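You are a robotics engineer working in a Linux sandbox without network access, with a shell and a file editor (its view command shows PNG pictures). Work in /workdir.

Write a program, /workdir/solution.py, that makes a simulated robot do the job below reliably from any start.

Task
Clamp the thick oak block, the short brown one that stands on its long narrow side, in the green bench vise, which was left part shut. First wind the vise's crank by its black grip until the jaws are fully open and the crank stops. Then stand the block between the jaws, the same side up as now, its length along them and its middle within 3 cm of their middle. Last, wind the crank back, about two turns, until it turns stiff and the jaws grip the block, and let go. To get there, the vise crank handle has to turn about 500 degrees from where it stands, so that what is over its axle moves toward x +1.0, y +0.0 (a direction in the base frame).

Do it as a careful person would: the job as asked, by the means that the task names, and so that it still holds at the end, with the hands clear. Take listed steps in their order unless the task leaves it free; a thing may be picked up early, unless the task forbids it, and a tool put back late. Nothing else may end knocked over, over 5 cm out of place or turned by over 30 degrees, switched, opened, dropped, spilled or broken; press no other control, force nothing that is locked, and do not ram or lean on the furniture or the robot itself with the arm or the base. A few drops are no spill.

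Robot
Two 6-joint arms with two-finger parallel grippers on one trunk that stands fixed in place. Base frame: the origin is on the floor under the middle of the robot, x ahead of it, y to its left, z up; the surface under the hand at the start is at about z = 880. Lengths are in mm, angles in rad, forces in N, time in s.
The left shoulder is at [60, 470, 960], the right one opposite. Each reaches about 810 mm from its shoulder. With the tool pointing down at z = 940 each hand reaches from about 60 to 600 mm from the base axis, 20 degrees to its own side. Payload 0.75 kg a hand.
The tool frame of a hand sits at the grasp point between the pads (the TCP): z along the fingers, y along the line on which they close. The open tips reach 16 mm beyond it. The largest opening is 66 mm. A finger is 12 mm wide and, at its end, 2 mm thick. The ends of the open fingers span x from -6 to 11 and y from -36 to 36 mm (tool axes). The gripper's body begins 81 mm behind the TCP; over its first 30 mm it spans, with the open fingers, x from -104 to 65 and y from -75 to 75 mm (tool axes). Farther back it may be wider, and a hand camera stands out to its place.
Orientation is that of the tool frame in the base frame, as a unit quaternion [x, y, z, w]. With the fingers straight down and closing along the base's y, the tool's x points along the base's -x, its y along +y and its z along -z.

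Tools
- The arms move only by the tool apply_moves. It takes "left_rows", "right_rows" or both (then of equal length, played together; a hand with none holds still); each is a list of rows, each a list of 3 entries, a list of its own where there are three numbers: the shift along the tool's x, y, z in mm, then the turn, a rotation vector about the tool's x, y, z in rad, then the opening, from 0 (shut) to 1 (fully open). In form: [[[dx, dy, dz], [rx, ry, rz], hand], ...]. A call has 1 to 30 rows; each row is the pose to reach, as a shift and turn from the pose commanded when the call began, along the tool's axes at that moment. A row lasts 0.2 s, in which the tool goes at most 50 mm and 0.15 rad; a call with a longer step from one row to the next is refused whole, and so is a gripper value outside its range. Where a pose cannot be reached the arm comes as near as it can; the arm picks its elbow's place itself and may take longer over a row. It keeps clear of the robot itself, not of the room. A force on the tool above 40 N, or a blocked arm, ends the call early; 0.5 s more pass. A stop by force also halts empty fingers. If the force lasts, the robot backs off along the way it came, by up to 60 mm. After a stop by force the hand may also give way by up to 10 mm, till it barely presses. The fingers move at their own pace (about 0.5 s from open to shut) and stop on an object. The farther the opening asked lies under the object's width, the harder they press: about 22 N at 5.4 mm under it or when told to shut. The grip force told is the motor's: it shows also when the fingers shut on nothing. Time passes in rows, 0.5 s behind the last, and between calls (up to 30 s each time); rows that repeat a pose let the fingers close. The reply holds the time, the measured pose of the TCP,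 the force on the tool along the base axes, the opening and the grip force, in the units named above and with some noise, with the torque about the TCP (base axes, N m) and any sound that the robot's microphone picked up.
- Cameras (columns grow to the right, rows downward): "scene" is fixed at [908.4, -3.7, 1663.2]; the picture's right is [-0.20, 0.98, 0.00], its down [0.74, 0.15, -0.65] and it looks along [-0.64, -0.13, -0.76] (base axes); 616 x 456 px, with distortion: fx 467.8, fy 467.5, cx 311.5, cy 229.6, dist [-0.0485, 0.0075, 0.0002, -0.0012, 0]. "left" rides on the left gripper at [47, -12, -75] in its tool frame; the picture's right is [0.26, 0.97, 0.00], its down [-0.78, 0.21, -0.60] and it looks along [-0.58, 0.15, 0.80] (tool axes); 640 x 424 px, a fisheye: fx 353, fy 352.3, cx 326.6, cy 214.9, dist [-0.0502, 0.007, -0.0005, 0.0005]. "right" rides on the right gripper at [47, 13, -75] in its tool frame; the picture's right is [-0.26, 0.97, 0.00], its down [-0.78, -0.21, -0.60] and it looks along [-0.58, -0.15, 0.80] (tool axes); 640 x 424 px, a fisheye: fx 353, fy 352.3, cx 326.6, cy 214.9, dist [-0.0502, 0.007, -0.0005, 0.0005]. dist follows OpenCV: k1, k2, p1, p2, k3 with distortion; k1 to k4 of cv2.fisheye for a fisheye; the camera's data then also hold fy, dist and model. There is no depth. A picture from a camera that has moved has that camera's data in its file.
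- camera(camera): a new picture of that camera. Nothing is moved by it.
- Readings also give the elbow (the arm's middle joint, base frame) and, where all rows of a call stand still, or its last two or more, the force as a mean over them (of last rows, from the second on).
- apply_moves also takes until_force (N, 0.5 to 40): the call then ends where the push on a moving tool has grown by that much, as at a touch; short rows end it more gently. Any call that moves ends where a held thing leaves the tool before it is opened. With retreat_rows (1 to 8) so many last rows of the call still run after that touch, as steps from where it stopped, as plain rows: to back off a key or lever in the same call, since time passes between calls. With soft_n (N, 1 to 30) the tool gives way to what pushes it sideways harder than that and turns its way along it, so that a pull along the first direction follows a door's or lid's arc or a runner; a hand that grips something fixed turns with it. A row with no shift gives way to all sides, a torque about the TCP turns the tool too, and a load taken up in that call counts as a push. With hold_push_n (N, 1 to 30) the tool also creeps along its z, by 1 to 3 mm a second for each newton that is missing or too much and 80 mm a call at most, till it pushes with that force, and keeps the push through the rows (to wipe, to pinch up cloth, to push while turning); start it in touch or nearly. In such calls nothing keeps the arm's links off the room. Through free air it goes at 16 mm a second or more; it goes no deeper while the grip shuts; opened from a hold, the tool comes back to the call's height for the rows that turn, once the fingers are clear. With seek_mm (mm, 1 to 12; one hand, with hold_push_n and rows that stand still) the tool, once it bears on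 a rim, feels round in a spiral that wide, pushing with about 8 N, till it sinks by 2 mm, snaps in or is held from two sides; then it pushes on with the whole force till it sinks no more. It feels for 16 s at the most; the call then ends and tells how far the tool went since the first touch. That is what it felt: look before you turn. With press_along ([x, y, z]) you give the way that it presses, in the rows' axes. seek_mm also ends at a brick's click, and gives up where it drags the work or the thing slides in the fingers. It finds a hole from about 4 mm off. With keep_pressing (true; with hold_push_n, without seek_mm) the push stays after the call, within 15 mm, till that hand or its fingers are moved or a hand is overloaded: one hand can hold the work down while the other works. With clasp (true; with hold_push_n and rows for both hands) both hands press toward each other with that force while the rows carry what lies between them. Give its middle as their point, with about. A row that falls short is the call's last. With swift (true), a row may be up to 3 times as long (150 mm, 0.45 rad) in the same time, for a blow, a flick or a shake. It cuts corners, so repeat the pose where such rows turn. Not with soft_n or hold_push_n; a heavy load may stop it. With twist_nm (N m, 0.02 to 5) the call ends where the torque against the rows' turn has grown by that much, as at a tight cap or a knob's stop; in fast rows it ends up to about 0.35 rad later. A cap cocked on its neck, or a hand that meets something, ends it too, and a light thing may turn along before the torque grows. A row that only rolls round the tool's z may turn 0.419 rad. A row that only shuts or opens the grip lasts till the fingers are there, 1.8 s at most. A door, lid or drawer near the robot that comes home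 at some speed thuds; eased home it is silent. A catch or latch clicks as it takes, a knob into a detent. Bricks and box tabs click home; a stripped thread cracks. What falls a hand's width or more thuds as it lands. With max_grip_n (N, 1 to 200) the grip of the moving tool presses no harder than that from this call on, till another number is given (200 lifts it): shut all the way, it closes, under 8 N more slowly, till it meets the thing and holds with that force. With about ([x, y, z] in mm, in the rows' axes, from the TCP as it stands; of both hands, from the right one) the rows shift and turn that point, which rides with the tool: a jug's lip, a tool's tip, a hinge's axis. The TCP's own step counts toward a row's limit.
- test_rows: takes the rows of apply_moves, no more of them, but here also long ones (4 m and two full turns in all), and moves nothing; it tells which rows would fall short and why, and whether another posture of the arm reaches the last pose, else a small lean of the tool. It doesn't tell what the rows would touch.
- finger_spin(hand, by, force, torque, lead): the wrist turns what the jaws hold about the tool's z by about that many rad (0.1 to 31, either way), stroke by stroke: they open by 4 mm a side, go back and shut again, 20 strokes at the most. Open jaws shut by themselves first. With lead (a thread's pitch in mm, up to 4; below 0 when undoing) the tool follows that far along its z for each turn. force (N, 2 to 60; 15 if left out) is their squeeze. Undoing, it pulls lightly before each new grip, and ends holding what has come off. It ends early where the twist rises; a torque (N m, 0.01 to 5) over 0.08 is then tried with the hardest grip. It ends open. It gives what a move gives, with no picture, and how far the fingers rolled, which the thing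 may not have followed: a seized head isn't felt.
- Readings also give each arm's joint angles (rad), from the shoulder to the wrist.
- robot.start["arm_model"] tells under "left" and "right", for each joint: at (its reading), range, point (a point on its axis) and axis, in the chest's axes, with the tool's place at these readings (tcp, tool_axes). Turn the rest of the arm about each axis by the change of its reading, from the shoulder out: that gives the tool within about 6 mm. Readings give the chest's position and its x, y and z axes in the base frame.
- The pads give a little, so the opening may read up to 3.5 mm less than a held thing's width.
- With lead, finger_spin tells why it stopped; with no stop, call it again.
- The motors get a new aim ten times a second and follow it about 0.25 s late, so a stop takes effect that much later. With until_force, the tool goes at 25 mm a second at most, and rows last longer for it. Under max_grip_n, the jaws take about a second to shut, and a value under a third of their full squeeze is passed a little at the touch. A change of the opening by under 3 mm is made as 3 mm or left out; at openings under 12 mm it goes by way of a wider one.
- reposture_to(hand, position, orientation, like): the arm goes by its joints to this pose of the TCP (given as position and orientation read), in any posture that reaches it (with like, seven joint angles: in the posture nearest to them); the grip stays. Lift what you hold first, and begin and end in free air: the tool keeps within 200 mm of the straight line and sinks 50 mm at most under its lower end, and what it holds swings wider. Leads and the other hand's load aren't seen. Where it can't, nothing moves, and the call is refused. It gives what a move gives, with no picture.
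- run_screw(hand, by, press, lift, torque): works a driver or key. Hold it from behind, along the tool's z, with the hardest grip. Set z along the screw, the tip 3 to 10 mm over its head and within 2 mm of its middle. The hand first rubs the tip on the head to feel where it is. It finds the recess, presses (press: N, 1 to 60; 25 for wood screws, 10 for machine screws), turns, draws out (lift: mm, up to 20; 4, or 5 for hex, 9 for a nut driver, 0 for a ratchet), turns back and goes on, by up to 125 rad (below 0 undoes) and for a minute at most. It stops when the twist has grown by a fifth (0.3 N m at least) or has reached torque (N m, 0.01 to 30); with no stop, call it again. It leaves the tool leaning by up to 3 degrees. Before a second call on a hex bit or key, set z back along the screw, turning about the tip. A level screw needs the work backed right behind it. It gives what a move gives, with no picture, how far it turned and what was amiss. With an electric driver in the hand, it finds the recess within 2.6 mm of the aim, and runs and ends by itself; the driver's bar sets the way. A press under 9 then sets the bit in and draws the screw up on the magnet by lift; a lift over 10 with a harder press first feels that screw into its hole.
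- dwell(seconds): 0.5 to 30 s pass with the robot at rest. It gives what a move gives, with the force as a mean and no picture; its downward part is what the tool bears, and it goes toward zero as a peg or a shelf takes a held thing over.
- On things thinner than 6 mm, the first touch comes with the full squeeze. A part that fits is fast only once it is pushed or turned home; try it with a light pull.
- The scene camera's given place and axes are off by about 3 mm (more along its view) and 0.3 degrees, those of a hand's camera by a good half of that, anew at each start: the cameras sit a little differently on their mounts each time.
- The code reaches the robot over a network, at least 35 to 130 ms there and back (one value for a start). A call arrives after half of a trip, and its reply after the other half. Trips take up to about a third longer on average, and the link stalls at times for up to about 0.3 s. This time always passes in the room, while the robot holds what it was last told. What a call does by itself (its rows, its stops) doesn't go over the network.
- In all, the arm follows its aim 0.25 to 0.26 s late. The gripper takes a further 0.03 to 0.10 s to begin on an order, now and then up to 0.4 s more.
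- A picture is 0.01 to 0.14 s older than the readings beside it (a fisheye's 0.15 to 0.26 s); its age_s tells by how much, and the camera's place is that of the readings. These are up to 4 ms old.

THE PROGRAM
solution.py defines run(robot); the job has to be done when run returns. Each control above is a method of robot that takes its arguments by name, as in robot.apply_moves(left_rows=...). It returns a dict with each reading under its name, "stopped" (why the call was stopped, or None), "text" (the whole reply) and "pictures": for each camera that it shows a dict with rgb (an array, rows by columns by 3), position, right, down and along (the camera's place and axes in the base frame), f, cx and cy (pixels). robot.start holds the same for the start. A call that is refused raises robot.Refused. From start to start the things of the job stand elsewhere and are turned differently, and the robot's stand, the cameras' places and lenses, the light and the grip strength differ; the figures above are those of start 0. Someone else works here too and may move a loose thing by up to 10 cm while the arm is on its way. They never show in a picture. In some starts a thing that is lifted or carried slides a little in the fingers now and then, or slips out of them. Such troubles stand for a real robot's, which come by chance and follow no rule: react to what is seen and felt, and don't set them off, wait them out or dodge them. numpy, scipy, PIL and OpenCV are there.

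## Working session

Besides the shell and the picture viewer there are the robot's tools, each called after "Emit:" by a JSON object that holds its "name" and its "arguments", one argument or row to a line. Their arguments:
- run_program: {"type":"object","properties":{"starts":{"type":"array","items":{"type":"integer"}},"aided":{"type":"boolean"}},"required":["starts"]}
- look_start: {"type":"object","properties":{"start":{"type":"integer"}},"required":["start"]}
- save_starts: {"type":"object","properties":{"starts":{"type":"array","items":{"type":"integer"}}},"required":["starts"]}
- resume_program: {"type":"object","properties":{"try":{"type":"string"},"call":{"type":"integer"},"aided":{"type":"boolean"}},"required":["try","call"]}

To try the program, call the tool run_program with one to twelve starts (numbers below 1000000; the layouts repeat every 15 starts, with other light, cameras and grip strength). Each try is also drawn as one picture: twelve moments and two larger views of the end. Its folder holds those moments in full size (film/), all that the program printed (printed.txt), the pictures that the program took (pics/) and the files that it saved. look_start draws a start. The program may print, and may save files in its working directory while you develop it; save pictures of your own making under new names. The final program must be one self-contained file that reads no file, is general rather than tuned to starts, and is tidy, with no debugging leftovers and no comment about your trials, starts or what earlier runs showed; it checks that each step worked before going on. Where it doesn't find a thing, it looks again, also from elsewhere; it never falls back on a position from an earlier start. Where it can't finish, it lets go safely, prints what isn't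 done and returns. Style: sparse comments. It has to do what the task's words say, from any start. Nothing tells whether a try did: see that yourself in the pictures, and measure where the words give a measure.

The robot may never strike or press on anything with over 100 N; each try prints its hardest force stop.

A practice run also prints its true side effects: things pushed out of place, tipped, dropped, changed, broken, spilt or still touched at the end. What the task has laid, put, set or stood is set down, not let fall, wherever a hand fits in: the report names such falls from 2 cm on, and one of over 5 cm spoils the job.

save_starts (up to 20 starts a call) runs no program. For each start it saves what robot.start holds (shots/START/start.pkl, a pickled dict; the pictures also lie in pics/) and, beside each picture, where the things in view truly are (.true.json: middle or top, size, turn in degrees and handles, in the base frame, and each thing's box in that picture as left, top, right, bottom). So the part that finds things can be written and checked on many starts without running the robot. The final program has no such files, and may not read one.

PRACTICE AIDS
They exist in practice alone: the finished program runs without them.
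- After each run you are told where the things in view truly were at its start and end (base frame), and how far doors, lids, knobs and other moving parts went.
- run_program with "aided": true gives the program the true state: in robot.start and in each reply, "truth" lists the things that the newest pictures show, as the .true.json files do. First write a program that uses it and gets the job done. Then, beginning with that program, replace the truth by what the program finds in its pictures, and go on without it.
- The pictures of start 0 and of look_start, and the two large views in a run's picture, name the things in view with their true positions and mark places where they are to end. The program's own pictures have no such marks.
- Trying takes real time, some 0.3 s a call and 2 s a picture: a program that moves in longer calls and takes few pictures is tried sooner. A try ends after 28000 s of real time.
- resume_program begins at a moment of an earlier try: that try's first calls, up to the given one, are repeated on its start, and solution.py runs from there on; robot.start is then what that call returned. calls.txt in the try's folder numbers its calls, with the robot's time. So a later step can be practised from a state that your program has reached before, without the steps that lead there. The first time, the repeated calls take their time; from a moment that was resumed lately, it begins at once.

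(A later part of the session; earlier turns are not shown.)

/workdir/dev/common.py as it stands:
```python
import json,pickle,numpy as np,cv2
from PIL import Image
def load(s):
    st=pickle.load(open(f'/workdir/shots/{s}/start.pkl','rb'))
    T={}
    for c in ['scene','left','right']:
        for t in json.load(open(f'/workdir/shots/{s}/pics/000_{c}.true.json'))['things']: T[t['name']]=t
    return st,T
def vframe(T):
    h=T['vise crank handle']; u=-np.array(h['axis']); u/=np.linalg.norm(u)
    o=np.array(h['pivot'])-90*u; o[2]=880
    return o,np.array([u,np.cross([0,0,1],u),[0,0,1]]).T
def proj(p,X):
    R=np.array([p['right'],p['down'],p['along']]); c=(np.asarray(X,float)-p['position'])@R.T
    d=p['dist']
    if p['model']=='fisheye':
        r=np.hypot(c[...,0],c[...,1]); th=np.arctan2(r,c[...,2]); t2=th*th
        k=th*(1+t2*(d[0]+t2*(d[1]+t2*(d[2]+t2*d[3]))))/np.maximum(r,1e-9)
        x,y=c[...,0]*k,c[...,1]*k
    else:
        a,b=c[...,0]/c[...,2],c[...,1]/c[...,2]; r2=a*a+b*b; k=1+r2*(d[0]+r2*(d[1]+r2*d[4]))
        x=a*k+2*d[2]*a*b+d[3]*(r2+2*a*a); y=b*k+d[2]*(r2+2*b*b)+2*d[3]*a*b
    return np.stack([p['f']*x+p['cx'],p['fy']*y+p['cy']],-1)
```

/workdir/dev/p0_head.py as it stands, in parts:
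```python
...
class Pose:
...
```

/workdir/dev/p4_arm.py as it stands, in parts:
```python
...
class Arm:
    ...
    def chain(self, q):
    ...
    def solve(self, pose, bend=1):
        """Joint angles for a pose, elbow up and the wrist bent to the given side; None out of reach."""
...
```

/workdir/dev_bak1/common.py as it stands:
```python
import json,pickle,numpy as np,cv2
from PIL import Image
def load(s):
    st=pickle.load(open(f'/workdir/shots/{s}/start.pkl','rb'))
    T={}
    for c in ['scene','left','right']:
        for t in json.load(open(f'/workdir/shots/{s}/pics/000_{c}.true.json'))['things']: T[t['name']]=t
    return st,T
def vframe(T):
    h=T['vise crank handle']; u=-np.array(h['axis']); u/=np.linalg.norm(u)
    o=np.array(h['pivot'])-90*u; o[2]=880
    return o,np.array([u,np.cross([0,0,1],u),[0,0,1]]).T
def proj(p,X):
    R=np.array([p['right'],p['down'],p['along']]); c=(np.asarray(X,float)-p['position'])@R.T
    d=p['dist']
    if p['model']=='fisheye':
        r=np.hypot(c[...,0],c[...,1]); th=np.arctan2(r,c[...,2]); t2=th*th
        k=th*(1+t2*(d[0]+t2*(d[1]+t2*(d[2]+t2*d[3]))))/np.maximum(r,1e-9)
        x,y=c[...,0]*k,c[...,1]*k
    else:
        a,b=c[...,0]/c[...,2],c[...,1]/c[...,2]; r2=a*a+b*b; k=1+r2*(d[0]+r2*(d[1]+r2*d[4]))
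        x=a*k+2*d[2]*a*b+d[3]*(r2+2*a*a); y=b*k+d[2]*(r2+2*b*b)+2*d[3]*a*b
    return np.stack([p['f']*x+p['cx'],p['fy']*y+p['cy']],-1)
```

```bash
cd /workdir/runs/009_start14; cut -c1-200 printed.txt | grep -v REPLY | head -36; cd /workdir/dev; cat > t12.py <<'EOF'
from dv import *
class Rb: pass
np.set_printoptions(precision=2)
rb=Rb(); rb.start=pickle.load(open('/workdir/shots/14/start.pkl','rb')); L=Arm(rb,'left')
R=[r for r in pickle.load(open(sys.argv[1],'rb')) if r['side']=='left' and r['qa'] is not None]
D=[];Tq=[]
for r in R:
    pose,pts,ax=L.chain(r['q']); J=np.vstack([np.cross(ax,(pose.p-pts)/1000).T,ax.T])
    tau=J.T@np.r_[r['f'],r['t']]; q=L.solve(Pose(*r['pose']),np.sign(r['q'][4])); D.append(r['qa']-q); Tq.append(tau)
    print('S' if r['stopped'] else ' ',q[:3],D[-1]*100,tau,r['f'],r['w'])
D=np.array(D);Tq=np.array(Tq)
for i in range(6): print(i,np.polyfit(D[:,i],Tq[:,i],1),np.corrcoef(D[:,i],Tq[:,i])[0,1])
EOF
python3 t12.py ../runs/009_start14/rec.pkl
```

```text
plan merit,side,tilt,turn,lean,share,ease,gap 0.18 left 55.0 -1.57 10 0.4 0.18 22.29
  block 1 left s 30.0 m 0.38 n 118 oak 1.00 0.11 [666.1 293.2 915.7] [ 1.3  0.5 47.5] true [668.0, 282.0, 922.0] 45.0
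  block 2 left s 11.1 m 0.27 n 75 oak 1.00 0.07 [668.9 290.8 916.9] [ 0.5  1.1 48.2] true [668.0, 282.0, 922.0] 45.0
  block 3 left s 34.3 m 0.44 n 107 oak 1.00 0.12 [668.4 290.6 916.3] [ 1.3  2.9 47.6] true [668.0, 282.0, 922.0] 45.0
grasp off [-0.7  1.1 -8.4] [668.4 290.6 916.3] [ 0.5  1.   0.5 -0.9  1.4  1.4]
width 38.2
grasp None q [ 5.3 10.4  5.2 -9.1 14.5 13.9] dq [ 0.3 -2.9  2.4 -0.8 -0.8  1. ] lead [-0.8 -0.5 11.2] F [ 9.3 -5.8  1.7] 11.12 [667.0, 283.0, 923.0]
up None q [ 5.3 10.5  4.8 -9.  14.6 13.7] dq [ 0.3 -3.5  2.9 -1.2 -0.8  1.3] lead [-0.9  0.3 13.9] F [-22.7  13.1  -7.4] 27.23 [667.0, 282.0, 928.0]
up None q [ 5.3 10.5  4.6 -9.  14.8 13.5] dq [ 0.3 -3.3  1.1 -1.1 -0.3  0.5] lead [-0.6 -0.3 18.7] F [-15.9   9.5  -6.9] 19.77 [666.0, 283.0, 931.0]
up None q [ 5.3 10.6  4.1 -9.  15.  13.1] dq [ 0.3 -3.6  2.1 -1.  -0.7  1. ] lead [-0.7 -0.1 17.4] F [-16.7  10.3  -6.2] 20.58 [666.0, 283.0, 941.0]
up None q [ 5.3 10.9  3.  -9.  15.4 12.6] dq [ 0.3 -4.8  6.8 -1.1 -2.   2.9] lead [-1.6  0.4 10. ] F [-10.5   6.6  -3.8] 12.97 [667.0, 283.0, 956.0]
up None q [ 5.3 11.   2.6 -9.  15.6 12.4] dq [ 0.3 -1.1 -0.8 -1.   0.7 -0.3] lead [-1.  -0.1 11.7] F [-9.3  7.3 -3.1] 12.22 [668.0, 283.0, 960.0]
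up None q [ 5.3 11.1  2.3 -8.9 15.8 12.2] dq None lead [ 0.8 -1.1 12.9] F [-6.   5.1 -1.4] 8.0 [667.0, 284.0, 960.0]
go None q [ 5.4 11.   2.2 -8.9 15.9 12.1] dq [ 0.6 -5.   7.1 -1.4 -2.   3. ] lead [-1.9 -0.4 11.1] F [-3.6  3.7 -0.4] 5.18 [667.0, 277.0, 982.0]
go STOP q [ 5.6 11.1  4.1 -9.  15.4 13.1] dq [ 0.  -0.1  0.  -0.2  0.1  0. ] lead [0. 0. 0.] F [ 27.3 -16.7  -0.4] 32.01 [659.0, 271.0, 923.0]
go STOP q [ 5.6 10.5  4.6 -8.9 15.4 13.2] dq [ 0.  -0.5  0.8 -0.2 -0.4  0.4] lead [0. 0. 0.] F [-6.5  4.2 -1.4] 7.86 [649.0, 273.0, 929.0]
go STOP q [ 5.7 10.2  5.2 -8.9 15.2 13.5] dq [-0.1  0.1 -0.2  0.2  0.1 -0.2] lead [0. 0. 0.] F [-19.8  13.   -4.2] 24.06 [646.0, 270.0, 932.0]
go STOP q [ 5.8 10.   5.8 -9.  15.1 13.8] dq [-0.1  0.1 -0.1 -0.1  0.2  0. ] lead [0. 0. 0.] F [-14.    8.4  -2.2] 16.47 [641.0, 268.0, 924.0]
go STOP q [ 5.8  9.6  6.2 -8.8 15.  14. ] dq [ 0.   0.   0.1  0.1 -0.  -0. ] lead [0. 0. 0.] F [-28.3  19.2  -6.1] 34.74 [636.0, 267.0, 930.0]
go STOP q [ 5.9  9.4  6.7 -8.8 15.  14.2] dq [ 0.  -0.1  0.2 -0.  -0.2  0.1] lead [0. 0. 0.] F [-28.   18.4  -6.1] 34.06 [631.0, 264.0, 930.0]
go STOP q [ 6.   9.1  6.9 -8.8 15.  14.4] dq [ 0.1  0.1 -0.1 -0.2  0.1  0.2] lead [0. 0. 0.] F [-24.   17.3  -7.1] 30.43 [626.0, 258.0, 939.0]
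go None q [ 6.5  8.   6.8 -9.2 15.1 14.6] dq [ 0.  -4.7 -1.6 -0.1  0.8 -0.5] lead [-3.5  2.5 31.8] F [ 3.8 -2.3 -9.7] 10.67 [616.0, 240.0, 1014.0]
go None q [ 6.6  7.4  6.6 -9.2 15.4 14.5] dq [ 0.2 -3.4 -3.  -0.3  1.  -0.9] lead [-4.1  2.4 29.1] F [  0.4   0.3 -11. ] 11.01 [608.0, 237.0, 1058.0]
go None q [ 6.7  7.3  6.6 -9.3 15.4 14.7] dq [ 0.2 -4.  -1.5 -0.4  0.9 -0.2] lead [-5.   3.8 28.5] F [ 22.6 -17.6   0.3] 28.65 [603.0, 231.0, 1064.0]
go None q [ 6.9  7.   6.7 -9.4 15.5 14.8] dq [ 0.1 -4.4 -0.6  0.1  0.5 -0.2] lead [-5.8  4.3 25.9] F [12.4 -7.9 -4. ] 15.24 [597.0, 227.0, 1075.0]
go None q [ 7.   6.8  7.  -9.4 15.5 15. ] dq [ 0.  -3.8 -1.6  0.1  0.8 -0.5] lead [-5.   3.8 25.4] F [ 18.  -14.2  -1.8] 23.0 [589.0, 223.0, 1081.0]
go None q [ 7.2  6.7  7.  -9.4 15.6 15.1] dq [-0.  -3.5 -3.4 -0.3  1.3 -1.1] lead [-4.5  5.1 29.7] F [ 9.7 -7.8 -6.8] 14.18 [583.0, 216.0, 1085.0]
go None q [ 7.4  6.6  7.  -9.5 15.8 15.2] dq [-0.2 -3.4 -3.3 -0.3  1.2 -1.3] lead [-4.3  6.  29.2] F [11.1 -8.7 -5.3] 15.07 [575.0, 210.0, 1090.0]
go None q [ 7.6  6.4  7.4 -9.6 15.8 15.4] dq [-0.2 -2.9 -3.6  0.1  1.7 -1.6] lead [-4.4  5.  25.3] F [ 25.2 -23.2   4.4] 34.53 [567.0, 204.0, 1093.0]
go None q [ 7.8  6.3  7.5 -9.6 16.  15.5] dq [-0.2 -3.1 -2.7 -0.1  1.2 -1.4] lead [-3.7  5.6 24.6] F [ 25.5 -22.5   4.9] 34.36 [557.0, 196.0, 1089.0]
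go None q [ 8.   6.3  7.6 -9.6 16.1 15.7] dq [-0.1 -3.7 -2.  -0.1  0.9 -1.2] lead [-4.   5.7 25.6] F [ 23.9 -24.    3.2] 34.02 [549.0, 190.0, 1088.0]
go None q [ 8.2  6.2  7.8 -9.6 16.2 15.8] dq [-0.2 -4.3 -1.1 -0.   0.5 -0.4] lead [-4.3  6.1 25.7] F [ 19.9 -18.2   2.1] 27.05 [540.0, 182.0, 1088.0]
go None q [ 8.4  6.1  8.  -9.6 16.2 16.1] dq [ 0.  -3.8 -2.1 -0.1  1.2 -1.3] lead [-4.9  5.8 26.1] F [ 23.2 -23.7   3.2] 33.32 [532.0, 176.0, 1088.0]
go None q [ 8.7  6.   8.1 -9.7 16.4 16.2] dq [-0.1 -3.8 -2.3 -0.1  1.5 -1. ] lead [-4.6  6.1 26.3] F [ 13.7 -13.   -2.2] 19.01 [522.0, 168.0, 1088.0]
go None q [ 8.9  6.   8.1 -9.7 16.6 16.4] dq [-0.4 -3.7 -2.5 -0.1  1.2 -1.4] lead [-3.4  7.2 25.9] F [ 16.4 -18.    0.9] 24.37 [512.0, 160.0, 1088.0]
go None q [ 9.1  6.   8.1 -9.7 16.7 16.4] dq [-0.2 -3.8 -2.2  0.2  1.5 -1.3] lead [-4.7  6.6 25.3] F [ 21.3 -24.2   3.4] 32.42 [506.0, 155.0, 1089.0]
  [-0.   -0.36  1.53] [ 0.35 -2.15  0.95 -0.65  0.6   0.3 ] [ 0.26  0.44 -3.25  0.18 -2.65  0.03] [11.1 -1.3  6.8] 65.9
  [0.65 0.97 0.37] [ 0.12  0.24  1.76  0.04 -1.11  1.14] [-0.52 -3.21 -1.39 -0.52  0.44 -0.11] [-0.6  1.   6. ] 65.9
  [0.54 1.06 0.31] [-0.23 -5.26 12.1  -1.03 -4.31  5.03] [ 0.53 -2.92 -1.6  -0.55 -0.29 -0.03] [ 1.8 -1.9  5.4] 65.9
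  [0.54 1.04 0.39] [-0.16 -3.1   4.22 -1.08 -2.09  2.48] [-2.65  1.5   2.5   0.26  4.01 -0.03] [-16.2   8.9  -3. ] 65.9
  [0.54 1.02 0.45] [-0.1  -4.37  1.77 -0.92 -0.92  1.12] [ 3.09  2.12 -0.33  0.9  -2.82 -0.01] [13.2 -9.3 -2.6] 65.9
  [0.54 1.03 0.41] [ 0.03 -6.08  2.65 -0.75 -1.14  1.44] [ 0.02  5.15  2.39  1.25 -0.63 -0.  ] [ 2.8 -0.3 -8.7] 65.9
  [0.54 1.02 0.39] [ 0.11 -7.18  5.02 -0.59 -2.03  2.36] [ 1.61  3.44  0.69  0.94 -2.33  0.04] [11.  -5.8 -5. ] 65.9
  [0.54 1.05 0.4 ] [-0.13 -0.15  0.39 -0.2   0.11  0.21] [-2.45 -0.78  1.04 -0.58  3.15 -0.05] [-14.2   8.3   0.7] 65.9
  [0.54 1.05 0.47] [-0.38 -0.87  2.85 -0.53 -1.6   1.61] [-1.64 -1.54  0.19 -0.67  2.04 -0.02] [-7.8  4.6  2.9] 65.9
  [0.53 1.04 0.5 ] [-0.26 -0.94  1.7  -0.88 -0.99  1.27] [ 1.46 -2.93 -2.43 -0.56 -1.56 -0.  ] [ 8.  -5.3  5. ] 65.9
  [0.53 1.04 0.5 ] [-0.13 -1.28  0.88 -1.05 -0.32  0.93] [-1.8   1.57  2.23  0.49  2.64  0.04] [-12.    6.6  -2.4] 65.9
  [0.53 1.05 0.47] [ 0.   -2.3   3.45 -0.82 -1.18  1.55] [-4.09  1.58  3.39  0.31  4.96  0.06] [-23.1  14.   -2.8] 65.9
  [0.53 1.05 0.48] [ 0.14 -2.9   5.16 -0.56 -1.75  1.84] [ 0.09 -1.99 -1.29 -0.49 -0.59  0.02] [ 1.7 -0.4  3. ] 65.9
  [0.53 1.04 0.52] [ 0.28 -2.77  2.31 -0.66 -0.67  0.82] [ 1.69 -1.05 -1.39 -0.29 -1.43 -0.02] [ 6.9 -5.2  1.8] 65.9
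  [0.53 1.04 0.53] [ 0.29 -2.53  1.75 -0.84 -0.45  0.87] [ 1.74 -1.05 -1.65 -0.05 -1.98 -0.07] [ 9.33 -5.79  1.74] 38.2
  [0.53 1.05 0.49] [ 0.23 -3.37  2.66 -1.12 -0.77  1.  ] [-3.56  4.56  4.98  0.9   4.85  0.01] [-22.7  13.1  -7.4] 38.2
  [0.53 1.06 0.46] [ 0.29 -3.62  1.62 -1.06 -0.49  0.54] [-2.62  4.06  3.86  0.75  3.35  0.05] [-15.9   9.5  -6.9] 38.2
  [0.53 1.06 0.42] [ 0.24 -3.33  1.38 -0.87 -0.4   0.64] [-3.    3.55  3.57  0.47  3.65 -0.  ] [-16.7  10.3  -6.2] 38.2
  [0.53 1.09 0.31] [ 0.27 -4.27  5.72 -1.07 -1.66  2.38] [-1.85  1.85  1.78  0.09  2.15  0.03] [-10.5   6.6  -3.8] 38.2
  [0.53 1.1  0.27] [ 0.29 -0.7  -1.98 -0.97  0.96 -0.71] [-2.55  1.38  1.44 -0.26  2.05  0.03] [-9.3  7.3 -3.1] 38.2
  [0.54 1.07 0.26] [ 0.49 -2.81  2.6  -1.36 -0.42  1.26] [-1.25 -0.24  0.06 -0.24  0.55  0.02] [-3.6  3.7 -0.4] 38.2
S [0.56 1.11 0.42] [0. 0. 0. 0. 0. 0.] [ 4.76 -0.78 -3.49  0.36 -6.4   0.17] [ 27.3 -16.7  -0.4] 38.2
S [0.56 1.05 0.47] [0. 0. 0. 0. 0. 0.] [-1.34  1.05  1.39  0.01  1.7  -0.04] [-6.5  4.2 -1.4] 37.8
S [0.57 1.02 0.51] [0. 0. 0. 0. 0. 0.] [-3.56  2.39  3.72  0.36  4.37  0.06] [-19.8  13.   -4.2] 37.8
S [0.58 1.   0.58] [0. 0. 0. 0. 0. 0.] [-2.01  1.34  2.53  0.19  2.99  0.05] [-14.    8.4  -2.2] 37.8
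S [0.58 0.96 0.63] [0. 0. 0. 0. 0. 0.] [-5.33  3.65  6.13  0.8   6.49  0.04] [-28.3  19.2  -6.1] 37.8
S [0.59 0.94 0.67] [0. 0. 0. 0. 0. 0.] [-4.72  3.6   6.21  1.02  6.31  0.04] [-28.   18.4  -6.1] 37.8
S [0.6  0.91 0.69] [0. 0. 0. 0. 0. 0.] [-4.77  3.96  6.09  1.    5.7   0.03] [-24.   17.3  -7.1] 37.8
  [0.65 0.8  0.68] [ 0.02 -4.7  -1.57  0.06  0.74 -0.68] [ 0.78  5.69  2.46  1.66 -1.04 -0.  ] [ 3.8 -2.3 -9.7] 37.8
  [0.66 0.74 0.66] [ 0.23 -3.14 -3.45 -0.49  1.41 -0.94] [ 0.14  6.04  3.32  1.87 -0.02 -0.03] [  0.4   0.3 -11. ] 37.8
  [0.67 0.73 0.66] [ 0.13 -4.11 -1.55 -0.45  0.76 -0.21] [ 4.62  3.26 -1.96  0.94 -5.84 -0.02] [ 22.6 -17.6   0.3] 37.8
  [0.69 0.71 0.67] [ 0.06 -4.56 -0.22  0.    0.38 -0.01] [ 1.71  3.95  0.22  0.92 -3.1  -0.01] [12.4 -7.9 -4. ] 37.8
  [0.7  0.68 0.69] [ 0.06 -3.84 -1.4  -0.02  0.62 -0.29] [ 3.58  3.98 -0.93  0.88 -4.8  -0.02] [ 18.  -14.2  -1.8] 37.8
  [0.72 0.67 0.71] [-0.11 -3.07 -4.16 -0.2   1.76 -1.44] [ 2.15  5.32  1.27  1.62 -2.59 -0.04] [ 9.7 -7.8 -6.8] 37.8
  [0.74 0.66 0.7 ] [-0.24 -3.4  -3.47 -0.23  1.34 -1.53] [ 2.11  4.8   0.76  1.38 -2.94 -0.06] [11.1 -8.7 -5.3] 37.8
  [0.76 0.64 0.74] [-0.11 -2.73 -3.61 -0.05  1.84 -1.69] [ 5.69  2.64 -3.41  0.51 -7.23 -0.06] [ 25.2 -23.2   4.4] 37.8
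  [0.78 0.64 0.75] [-0.27 -3.14 -2.68 -0.03  1.21 -1.47] [ 4.86  2.18 -3.72  0.06 -7.28 -0.02] [ 25.5 -22.5   4.9] 37.8
  [0.8  0.63 0.76] [-0.2  -3.84 -1.7  -0.13  0.64 -1.07] [ 5.73  3.06 -3.26  0.63 -7.21 -0.05] [ 23.9 -24.    3.2] 37.8
  [0.82 0.62 0.78] [-0.2  -4.14 -1.36  0.01  0.57 -0.6 ] [ 3.59  2.66 -2.51  0.36 -5.76 -0.02] [ 19.9 -18.2   2.1] 37.8
  [0.84 0.61 0.8 ] [-0.02 -3.92 -1.93 -0.14  1.16 -1.21] [ 5.03  3.02 -3.32  0.35 -7.06 -0.07] [ 23.2 -23.7   3.2] 37.8
  [0.87 0.6  0.81] [-0.09 -3.72 -2.41 -0.16  1.43 -1.04] [ 2.43  3.73 -0.76  0.82 -4.1  -0.07] [ 13.7 -13.   -2.2] 37.8
  [0.89 0.6  0.81] [-0.43 -3.79 -2.35  0.1   1.17 -1.47] [ 3.68  2.9  -2.1   0.56 -5.3  -0.05] [ 16.4 -18.    0.9] 37.8
  [0.91 0.6  0.81] [-0.18 -3.56 -2.7   0.18  1.85 -1.55] [ 4.71  2.8  -3.34  0.09 -6.91 -0.03] [ 21.3 -24.2   3.4] 37.8
  [0.93 0.59 0.82] [-0.32 -3.1  -3.52 -0.01  2.13 -2.08] [ 5.29  3.25 -3.29  0.43 -7.1  -0.05] [ 20.7 -26.    2.8] 37.8
  [0.95 0.6  0.81] [-0.45 -2.67 -3.35  0.21  0.85 -1.93] [-0.71  4.98  2.98  1.74  0.07 -0.02] [  0.3   2.3 -10.9] 37.8
  [0.97 0.59 0.81] [-0.5  -1.72 -3.09  0.24  0.9  -0.99] [-1.77  3.97  3.34  1.51  1.25 -0.08] [ -2.9   7.5 -10.7] 37.8
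  [0.99 0.59 0.8 ] [-0.35 -0.35 -2.55  0.18  0.91 -0.48] [-2.42  2.13  3.02  1.07  2.22 -0.09] [-5.8 11.6 -8.7] 37.8
  [1.02 0.59 0.8 ] [-0.3   1.35 -2.89  0.38  0.93 -0.8 ] [-3.9   2.05  4.5   1.18  4.34 -0.06] [-11.6  20.4 -11.9] 37.8
0 [-262.73    0.18] -0.19144781022311486
1 [-42.96   1.06] -0.3420833767707588
2 [5.2  0.63] 0.05593360823662583
3 [48.68  0.69] 0.34206297669647356
4 [-137.92   -0.56] -0.418280696727736
5 [ 1.03 -0.01] 0.2906637641344834
```

```bash
cd /workdir/dev; ls -la; wc -l p*.py; cat build.sh; cat p0_head.py p1_shape.py
```

```text
total 204
drwxr-xr-x 2 agent agent  4096 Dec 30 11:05 .
drwxr-xr-x 8 agent agent  4096 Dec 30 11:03 ..
-rw-r--r-- 1 agent agent  2144 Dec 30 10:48 a.txt
-rw-r--r-- 1 agent agent  1795 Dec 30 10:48 b.txt
-rwxr-xr-x 1 agent agent   242 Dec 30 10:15 build.sh
-rw-r--r-- 1 agent agent  3435 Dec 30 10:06 cal.py
-rw-r--r-- 1 agent agent   669 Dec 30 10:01 col.py
-rw-r--r-- 1 agent agent  1067 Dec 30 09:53 common.py
-rw-r--r-- 1 agent agent  4655 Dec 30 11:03 dbg.py
-rw-r--r-- 1 agent agent  1002 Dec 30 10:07 dims.pkl
-rw-r--r-- 1 agent agent  1242 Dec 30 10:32 dv.py
-rw-r--r-- 1 agent agent  1058 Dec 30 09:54 e1.py
-rw-r--r-- 1 agent agent  1012 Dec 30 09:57 e2.py
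-rw-r--r-- 1 agent agent  1418 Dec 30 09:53 kin.py
-rw-r--r-- 1 agent agent   653 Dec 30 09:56 mont.py
-rw-r--r-- 1 agent agent  1970 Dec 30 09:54 mot.py
-rw-r--r-- 1 agent agent  1254 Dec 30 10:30 p0_head.py
-rw-r--r-- 1 agent agent  6307 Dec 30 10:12 p1_shape.py
-rw-r--r-- 1 agent agent 11035 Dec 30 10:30 p2_view.py
-rw-r--r-- 1 agent agent  4337 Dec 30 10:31 p3_find.py
-rw-r--r-- 1 agent agent 11043 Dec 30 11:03 p4_arm.py
-rw-r--r-- 1 agent agent  9652 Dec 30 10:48 p5_crank.py
-rw-r--r-- 1 agent agent 10761 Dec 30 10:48 p6_block.py
-rw-r--r-- 1 agent agent  3286 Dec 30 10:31 p8_job.py
-rw-r--r-- 1 agent agent   989 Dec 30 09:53 rect.py
-rw-r--r-- 1 agent agent  1009 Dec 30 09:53 t1.py
-rw-r--r-- 1 agent agent  1392 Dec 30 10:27 t10.py
-rw-r--r-- 1 agent agent   681 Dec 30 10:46 t11.py
-rw-r--r-- 1 agent agent   672 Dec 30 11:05 t12.py
-rw-r--r-- 1 agent agent  1035 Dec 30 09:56 t2.py
-rw-r--r-- 1 agent agent   544 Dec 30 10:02 t3.py
-rw-r--r-- 1 agent agent   526 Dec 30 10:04 t4.py
-rw-r--r-- 1 agent agent   689 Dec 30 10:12 t5.py
-rw-r--r-- 1 agent agent   663 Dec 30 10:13 t6.py
-rw-r--r-- 1 agent agent   884 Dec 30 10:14 t7.py
-rw-r--r-- 1 agent agent  1062 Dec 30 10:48 t8.py
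-rw-r--r-- 1 agent agent   401 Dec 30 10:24 t9.py
-rw-r--r-- 1 agent agent  1287 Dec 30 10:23 x1.py
-rw-r--r-- 1 agent agent   795 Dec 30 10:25 x2.py
-rw-r--r-- 1 agent agent   744 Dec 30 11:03 x3.py
   58 p0_head.py
  129 p1_shape.py
  216 p2_view.py
   96 p3_find.py
  239 p4_arm.py
  189 p5_crank.py
  208 p6_block.py
   77 p8_job.py
 1212 total
#!/bin/bash
cd /workdir/dev
if [ "$1" = final ]; then cat p[0-9]_*.py | grep -v '# DBG$' > ../solution.py
else cat p[0-9]_*.py dbg.py $1 > ../solution.py; fi
python3 -m py_compile ../solution.py && wc -l ../solution.py; rm -rf ../__pycache__
"""Open the bench vise by its crank, stand the oak block between the jaws and clamp it."""
from collections import namedtuple
from itertools import groupby, product

import cv2
import numpy as np
from scipy.spatial.transform import Rotation

BENCH = 880.0
EYE = np.eye(3)
UP = EYE[2]
rad = np.radians


def rot(v):
    return cv2.Rodrigues(np.asarray(v, float))[0]


def rotvec(m):
    return Rotation.from_matrix(m).as_rotvec()


def norm(v):
    return np.linalg.norm(v, axis=-1)


def unit(v):
    return v / np.maximum(norm(v), 1e-9)[..., None]


class Pose:
    def __init__(self, p, R=EYE):
        self.p, self.R = np.array(p, float), np.array(R, float)

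    def __call__(self, x):
        return np.asarray(x, float) @ self.R.T + self.p

    def __mul__(self, other):
        return Pose(self(other.p), self.R @ other.R)

    def inv(self):
        return Pose(-self.p @ self.R, self.R.T)

    def shifted(self, d):
        return Pose(self.p + d, self.R)

    def gap(self, other):
        return norm(self.p - other.p), norm(rotvec(self.R.T @ other.R))

    @property
    def yaw(self):
        return np.arctan2(self.R[1, 0] - self.R[0, 1], self.R[0, 0] + self.R[1, 1])


def upright(x, y, z, yaw):
    return Pose([x, y, z], rot(UP * yaw))


# ---------------------------------------------------------------- shapes

OTHER, GREEN, BLACK, OAK = range(4)
Box = namedtuple("Box", "lo hi r kind link", defaults=(0,))
Rod = namedtuple("Rod", "a b r kind link", defaults=(0,))

# Vise frame: on the bench under the middle of the open jaws, x toward the crank, z up.
# The crank's angle counts from the open stop, where the grip stands over the axle.
LEAD = 6.0 / (2 * np.pi)
AXLE_Z, CRANK_R, GRIP_X, GRIP_R = 60.0, 80.0, 185.0, 10.0
SLIDE_Z, JAW_Z = 80.0, 135.0
BLOCK = np.array([140.0, 38.0, 85.0])

DIMS = dict(
    base=(-161, 10, 75.5, 0, 13, 3), body=(-153, -27, 40, 13, 84, 5), anvil=(-149.5, -81, 34.7, 85, 98.5, 0),
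    jaw0=(-70, -29.5, 60, 86, 134.5, 6), plate0=(-29.7, -25.3, 59.7, 104.5, 134, 0), slide=(-27, 35, 20, 41, 79, 0),
    plate1=(25.3, 29.7, 59.7, 104.5, 134, 0), jaw1=(29, 65, 60, 86, 134.5, 6), nose=(35, 87.5, 28, 30, 89, 8),
    rods=(168.8, 13, 158.2, 5, 60, 88, 159, 204, 10))


def slab(x0, x1, half, z0, z1, r, kind, link=0, dx=0.0):
    return Box(np.array([x0 + dx, -half, z0], float), np.array([x1 + dx, half, z1], float), r, kind, link)


def crank_point(angle, x=GRIP_X, r=CRANK_R):
    return np.array([x - LEAD * angle, r * np.sin(angle), AXLE_Z + r * np.cos(angle)])


def vise_shape(angle):
    dx = -LEAD * angle
    D = DIMS
    end, rs, xb, rb, l0, l1, g0, g1, rg = D['rods']
    return [
        slab(*D['base'], GREEN), slab(*D['body'], GREEN), slab(*D['anvil'], OTHER),
        slab(*D['jaw0'], GREEN), slab(*D['plate0'], OTHER), slab(*D['slide'], OTHER),
        slab(*D['plate1'], OTHER, 1, dx), slab(*D['jaw1'], GREEN, 1, dx), slab(*D['nose'], GREEN, 1, dx),
        Rod(crank_point(angle, D['nose'][1] - 2, 0), crank_point(angle, end, 0), rs, OTHER, 1),
        Rod(crank_point(angle, xb, -l0), crank_point(angle, xb, l1), rb, OTHER, 2),
        Rod(crank_point(angle, g0), crank_point(angle, g1), rg, BLACK, 2),
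    ]


def block_shape(_=0.0):
    return [Box(-BLOCK / 2, BLOCK / 2, 0, OAK)]


def cast(parts, eye, rays):
    """Distance at which each ray enters each part (inf where it misses)."""
    out = np.full((len(parts), len(rays)), np.inf)
    rays = np.where(np.abs(rays) < 1e-9, 1e-9, rays)
    for i, part in enumerate(parts):
        if isinstance(part, Box):
            t0, t1 = (part.lo + 0.2 * part.r - eye) / rays, (part.hi - 0.2 * part.r - eye) / rays
            near, far = np.minimum(t0, t1).max(1), np.maximum(t0, t1).min(1)
        else:
            axis, o = unit(part.b - part.a), eye - part.a
            along = rays @ axis + 1e-12
            d, e = rays - np.outer(along, axis), o - (o @ axis) * axis
            a, b = (d * d).sum(1) + 1e-12, d @ e
            disc = b * b - a * (e @ e - part.r ** 2)
            root = np.sqrt(np.maximum(disc, 0))
            t0, t1 = -(o @ axis) / along, (norm(part.b - part.a) - o @ axis) / along
            near = np.maximum((-b - root) / a, np.minimum(t0, t1))
            far = np.where(disc > 0, np.minimum((-b + root) / a, np.maximum(t0, t1)), -np.inf)
        hit = (near < far) & (far > 0)
        out[i, hit] = near[hit]
    return out


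def contours(part, eye, pitch):
    """Yields points, tangents and outward normals of a part's edges, and whether they bound it."""
    def run(a, b):
        n = int(np.clip(norm(unit(b - eye) - unit(a - eye)) / pitch, 1, 40))
        return a + np.outer((np.arange(n) + 0.5) / n, b - a), np.tile(unit(b - a), (n, 1))

    if isinstance(part, Rod):
        P, T = run(part.a, part.b)
        axis, side = T[0], unit(np.cross(T[0], part.a - eye))
        if norm(np.cross(axis, part.a - eye)) > 1.5 * part.r:
            for s in (side, -side):
                yield P + part.r * s, T, np.tile(s, (len(P), 1)), True
        for centre, face in ((part.a, -axis), (part.b, axis)):
            n = int(np.clip(6.3 * part.r / (pitch * norm(centre - eye)), 6, 48))
            w = np.arange(n)[:, None] * 2 * np.pi / n
            N = np.cos(w) * side + np.sin(w) * np.cross(axis, side)
            P = centre + part.r * N
            away = (((eye - P) * N).sum(1) < 0) == ((eye - centre) @ face > 0)
            yield P[away], np.cross(axis, N)[away], unit(N + face)[away], True
        return
    lo, hi = part.lo + part.r, part.hi - part.r
    for k in range(3):
        i, j = (k + 1) % 3, (k + 2) % 3
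        for si, sj in ((-1, -1), (-1, 1), (1, -1), (1, 1)):
            a = lo.copy()
            a[i], a[j] = (hi if si > 0 else lo)[i], (hi if sj > 0 else lo)[j]
            faces = int((eye - a)[i] * si > part.r) + int((eye - a)[j] * sj > part.r)
            if faces == 1 or (faces == 2 and part.r == 0):
                P, T = run(a, a + EYE[k] * (hi - lo)[k])
                n = unit(np.cross(EYE[k], a - eye))
                n *= np.sign(n[i] * si + n[j] * sj) or 1
                yield P + part.r * n, T, np.tile(n, (len(P), 1)), faces == 1


Outline = namedtuple("Outline", "P T N kind link part")


def outline(parts, pose, view, blockers=(), spacing=5.0):
    """The edge points of a shape that a camera sees, in the shape's frame."""
    eye = pose.inv()(view.pose.p)
    found = [(P, T, N, np.full(len(P), i), np.full(len(P), bounds))
             for i, part in enumerate(parts) for P, T, N, bounds in contours(part, eye, spacing / view.f[0])]
    P, T, N, own, bounds = map(np.concatenate, zip(*found))
    reach, index = norm(P - eye), np.arange(len(P))
    rays = unit(P + N * np.maximum(0.6, 1.5 * reach / view.f[0])[:, None] - eye)
    hits, direct = cast(parts, eye, rays), cast(parts, eye, unit(P - N * 0.6 - eye))
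    hits[own, index] = direct[own, index] = np.inf
    keep = (direct.min(0) > reach - 1) & (hits.min(0) > reach - 6)
    for shape, place in blockers:
        keep &= cast(shape, place.inv()(view.pose.p), rays @ (place.R.T @ pose.R).T).min(0) > reach
    kinds = np.array([part.kind for part in parts])
    behind = np.where(np.isfinite(hits.min(0)), kinds[hits.argmin(0)], -1)
    keep &= ~((behind == GREEN) & (kinds[own] == GREEN))
    flip = bounds & (behind == GREEN) & (kinds[own] == OTHER)
    kind = np.where(flip, GREEN, np.where(bounds, kinds[own], OTHER))
    N = np.where(flip[:, None], -N, N)
    link = np.array([part.link for part in parts])[own]
    return Outline(P[keep], T[keep], N[keep], kind[keep], link[keep], own[keep])
```

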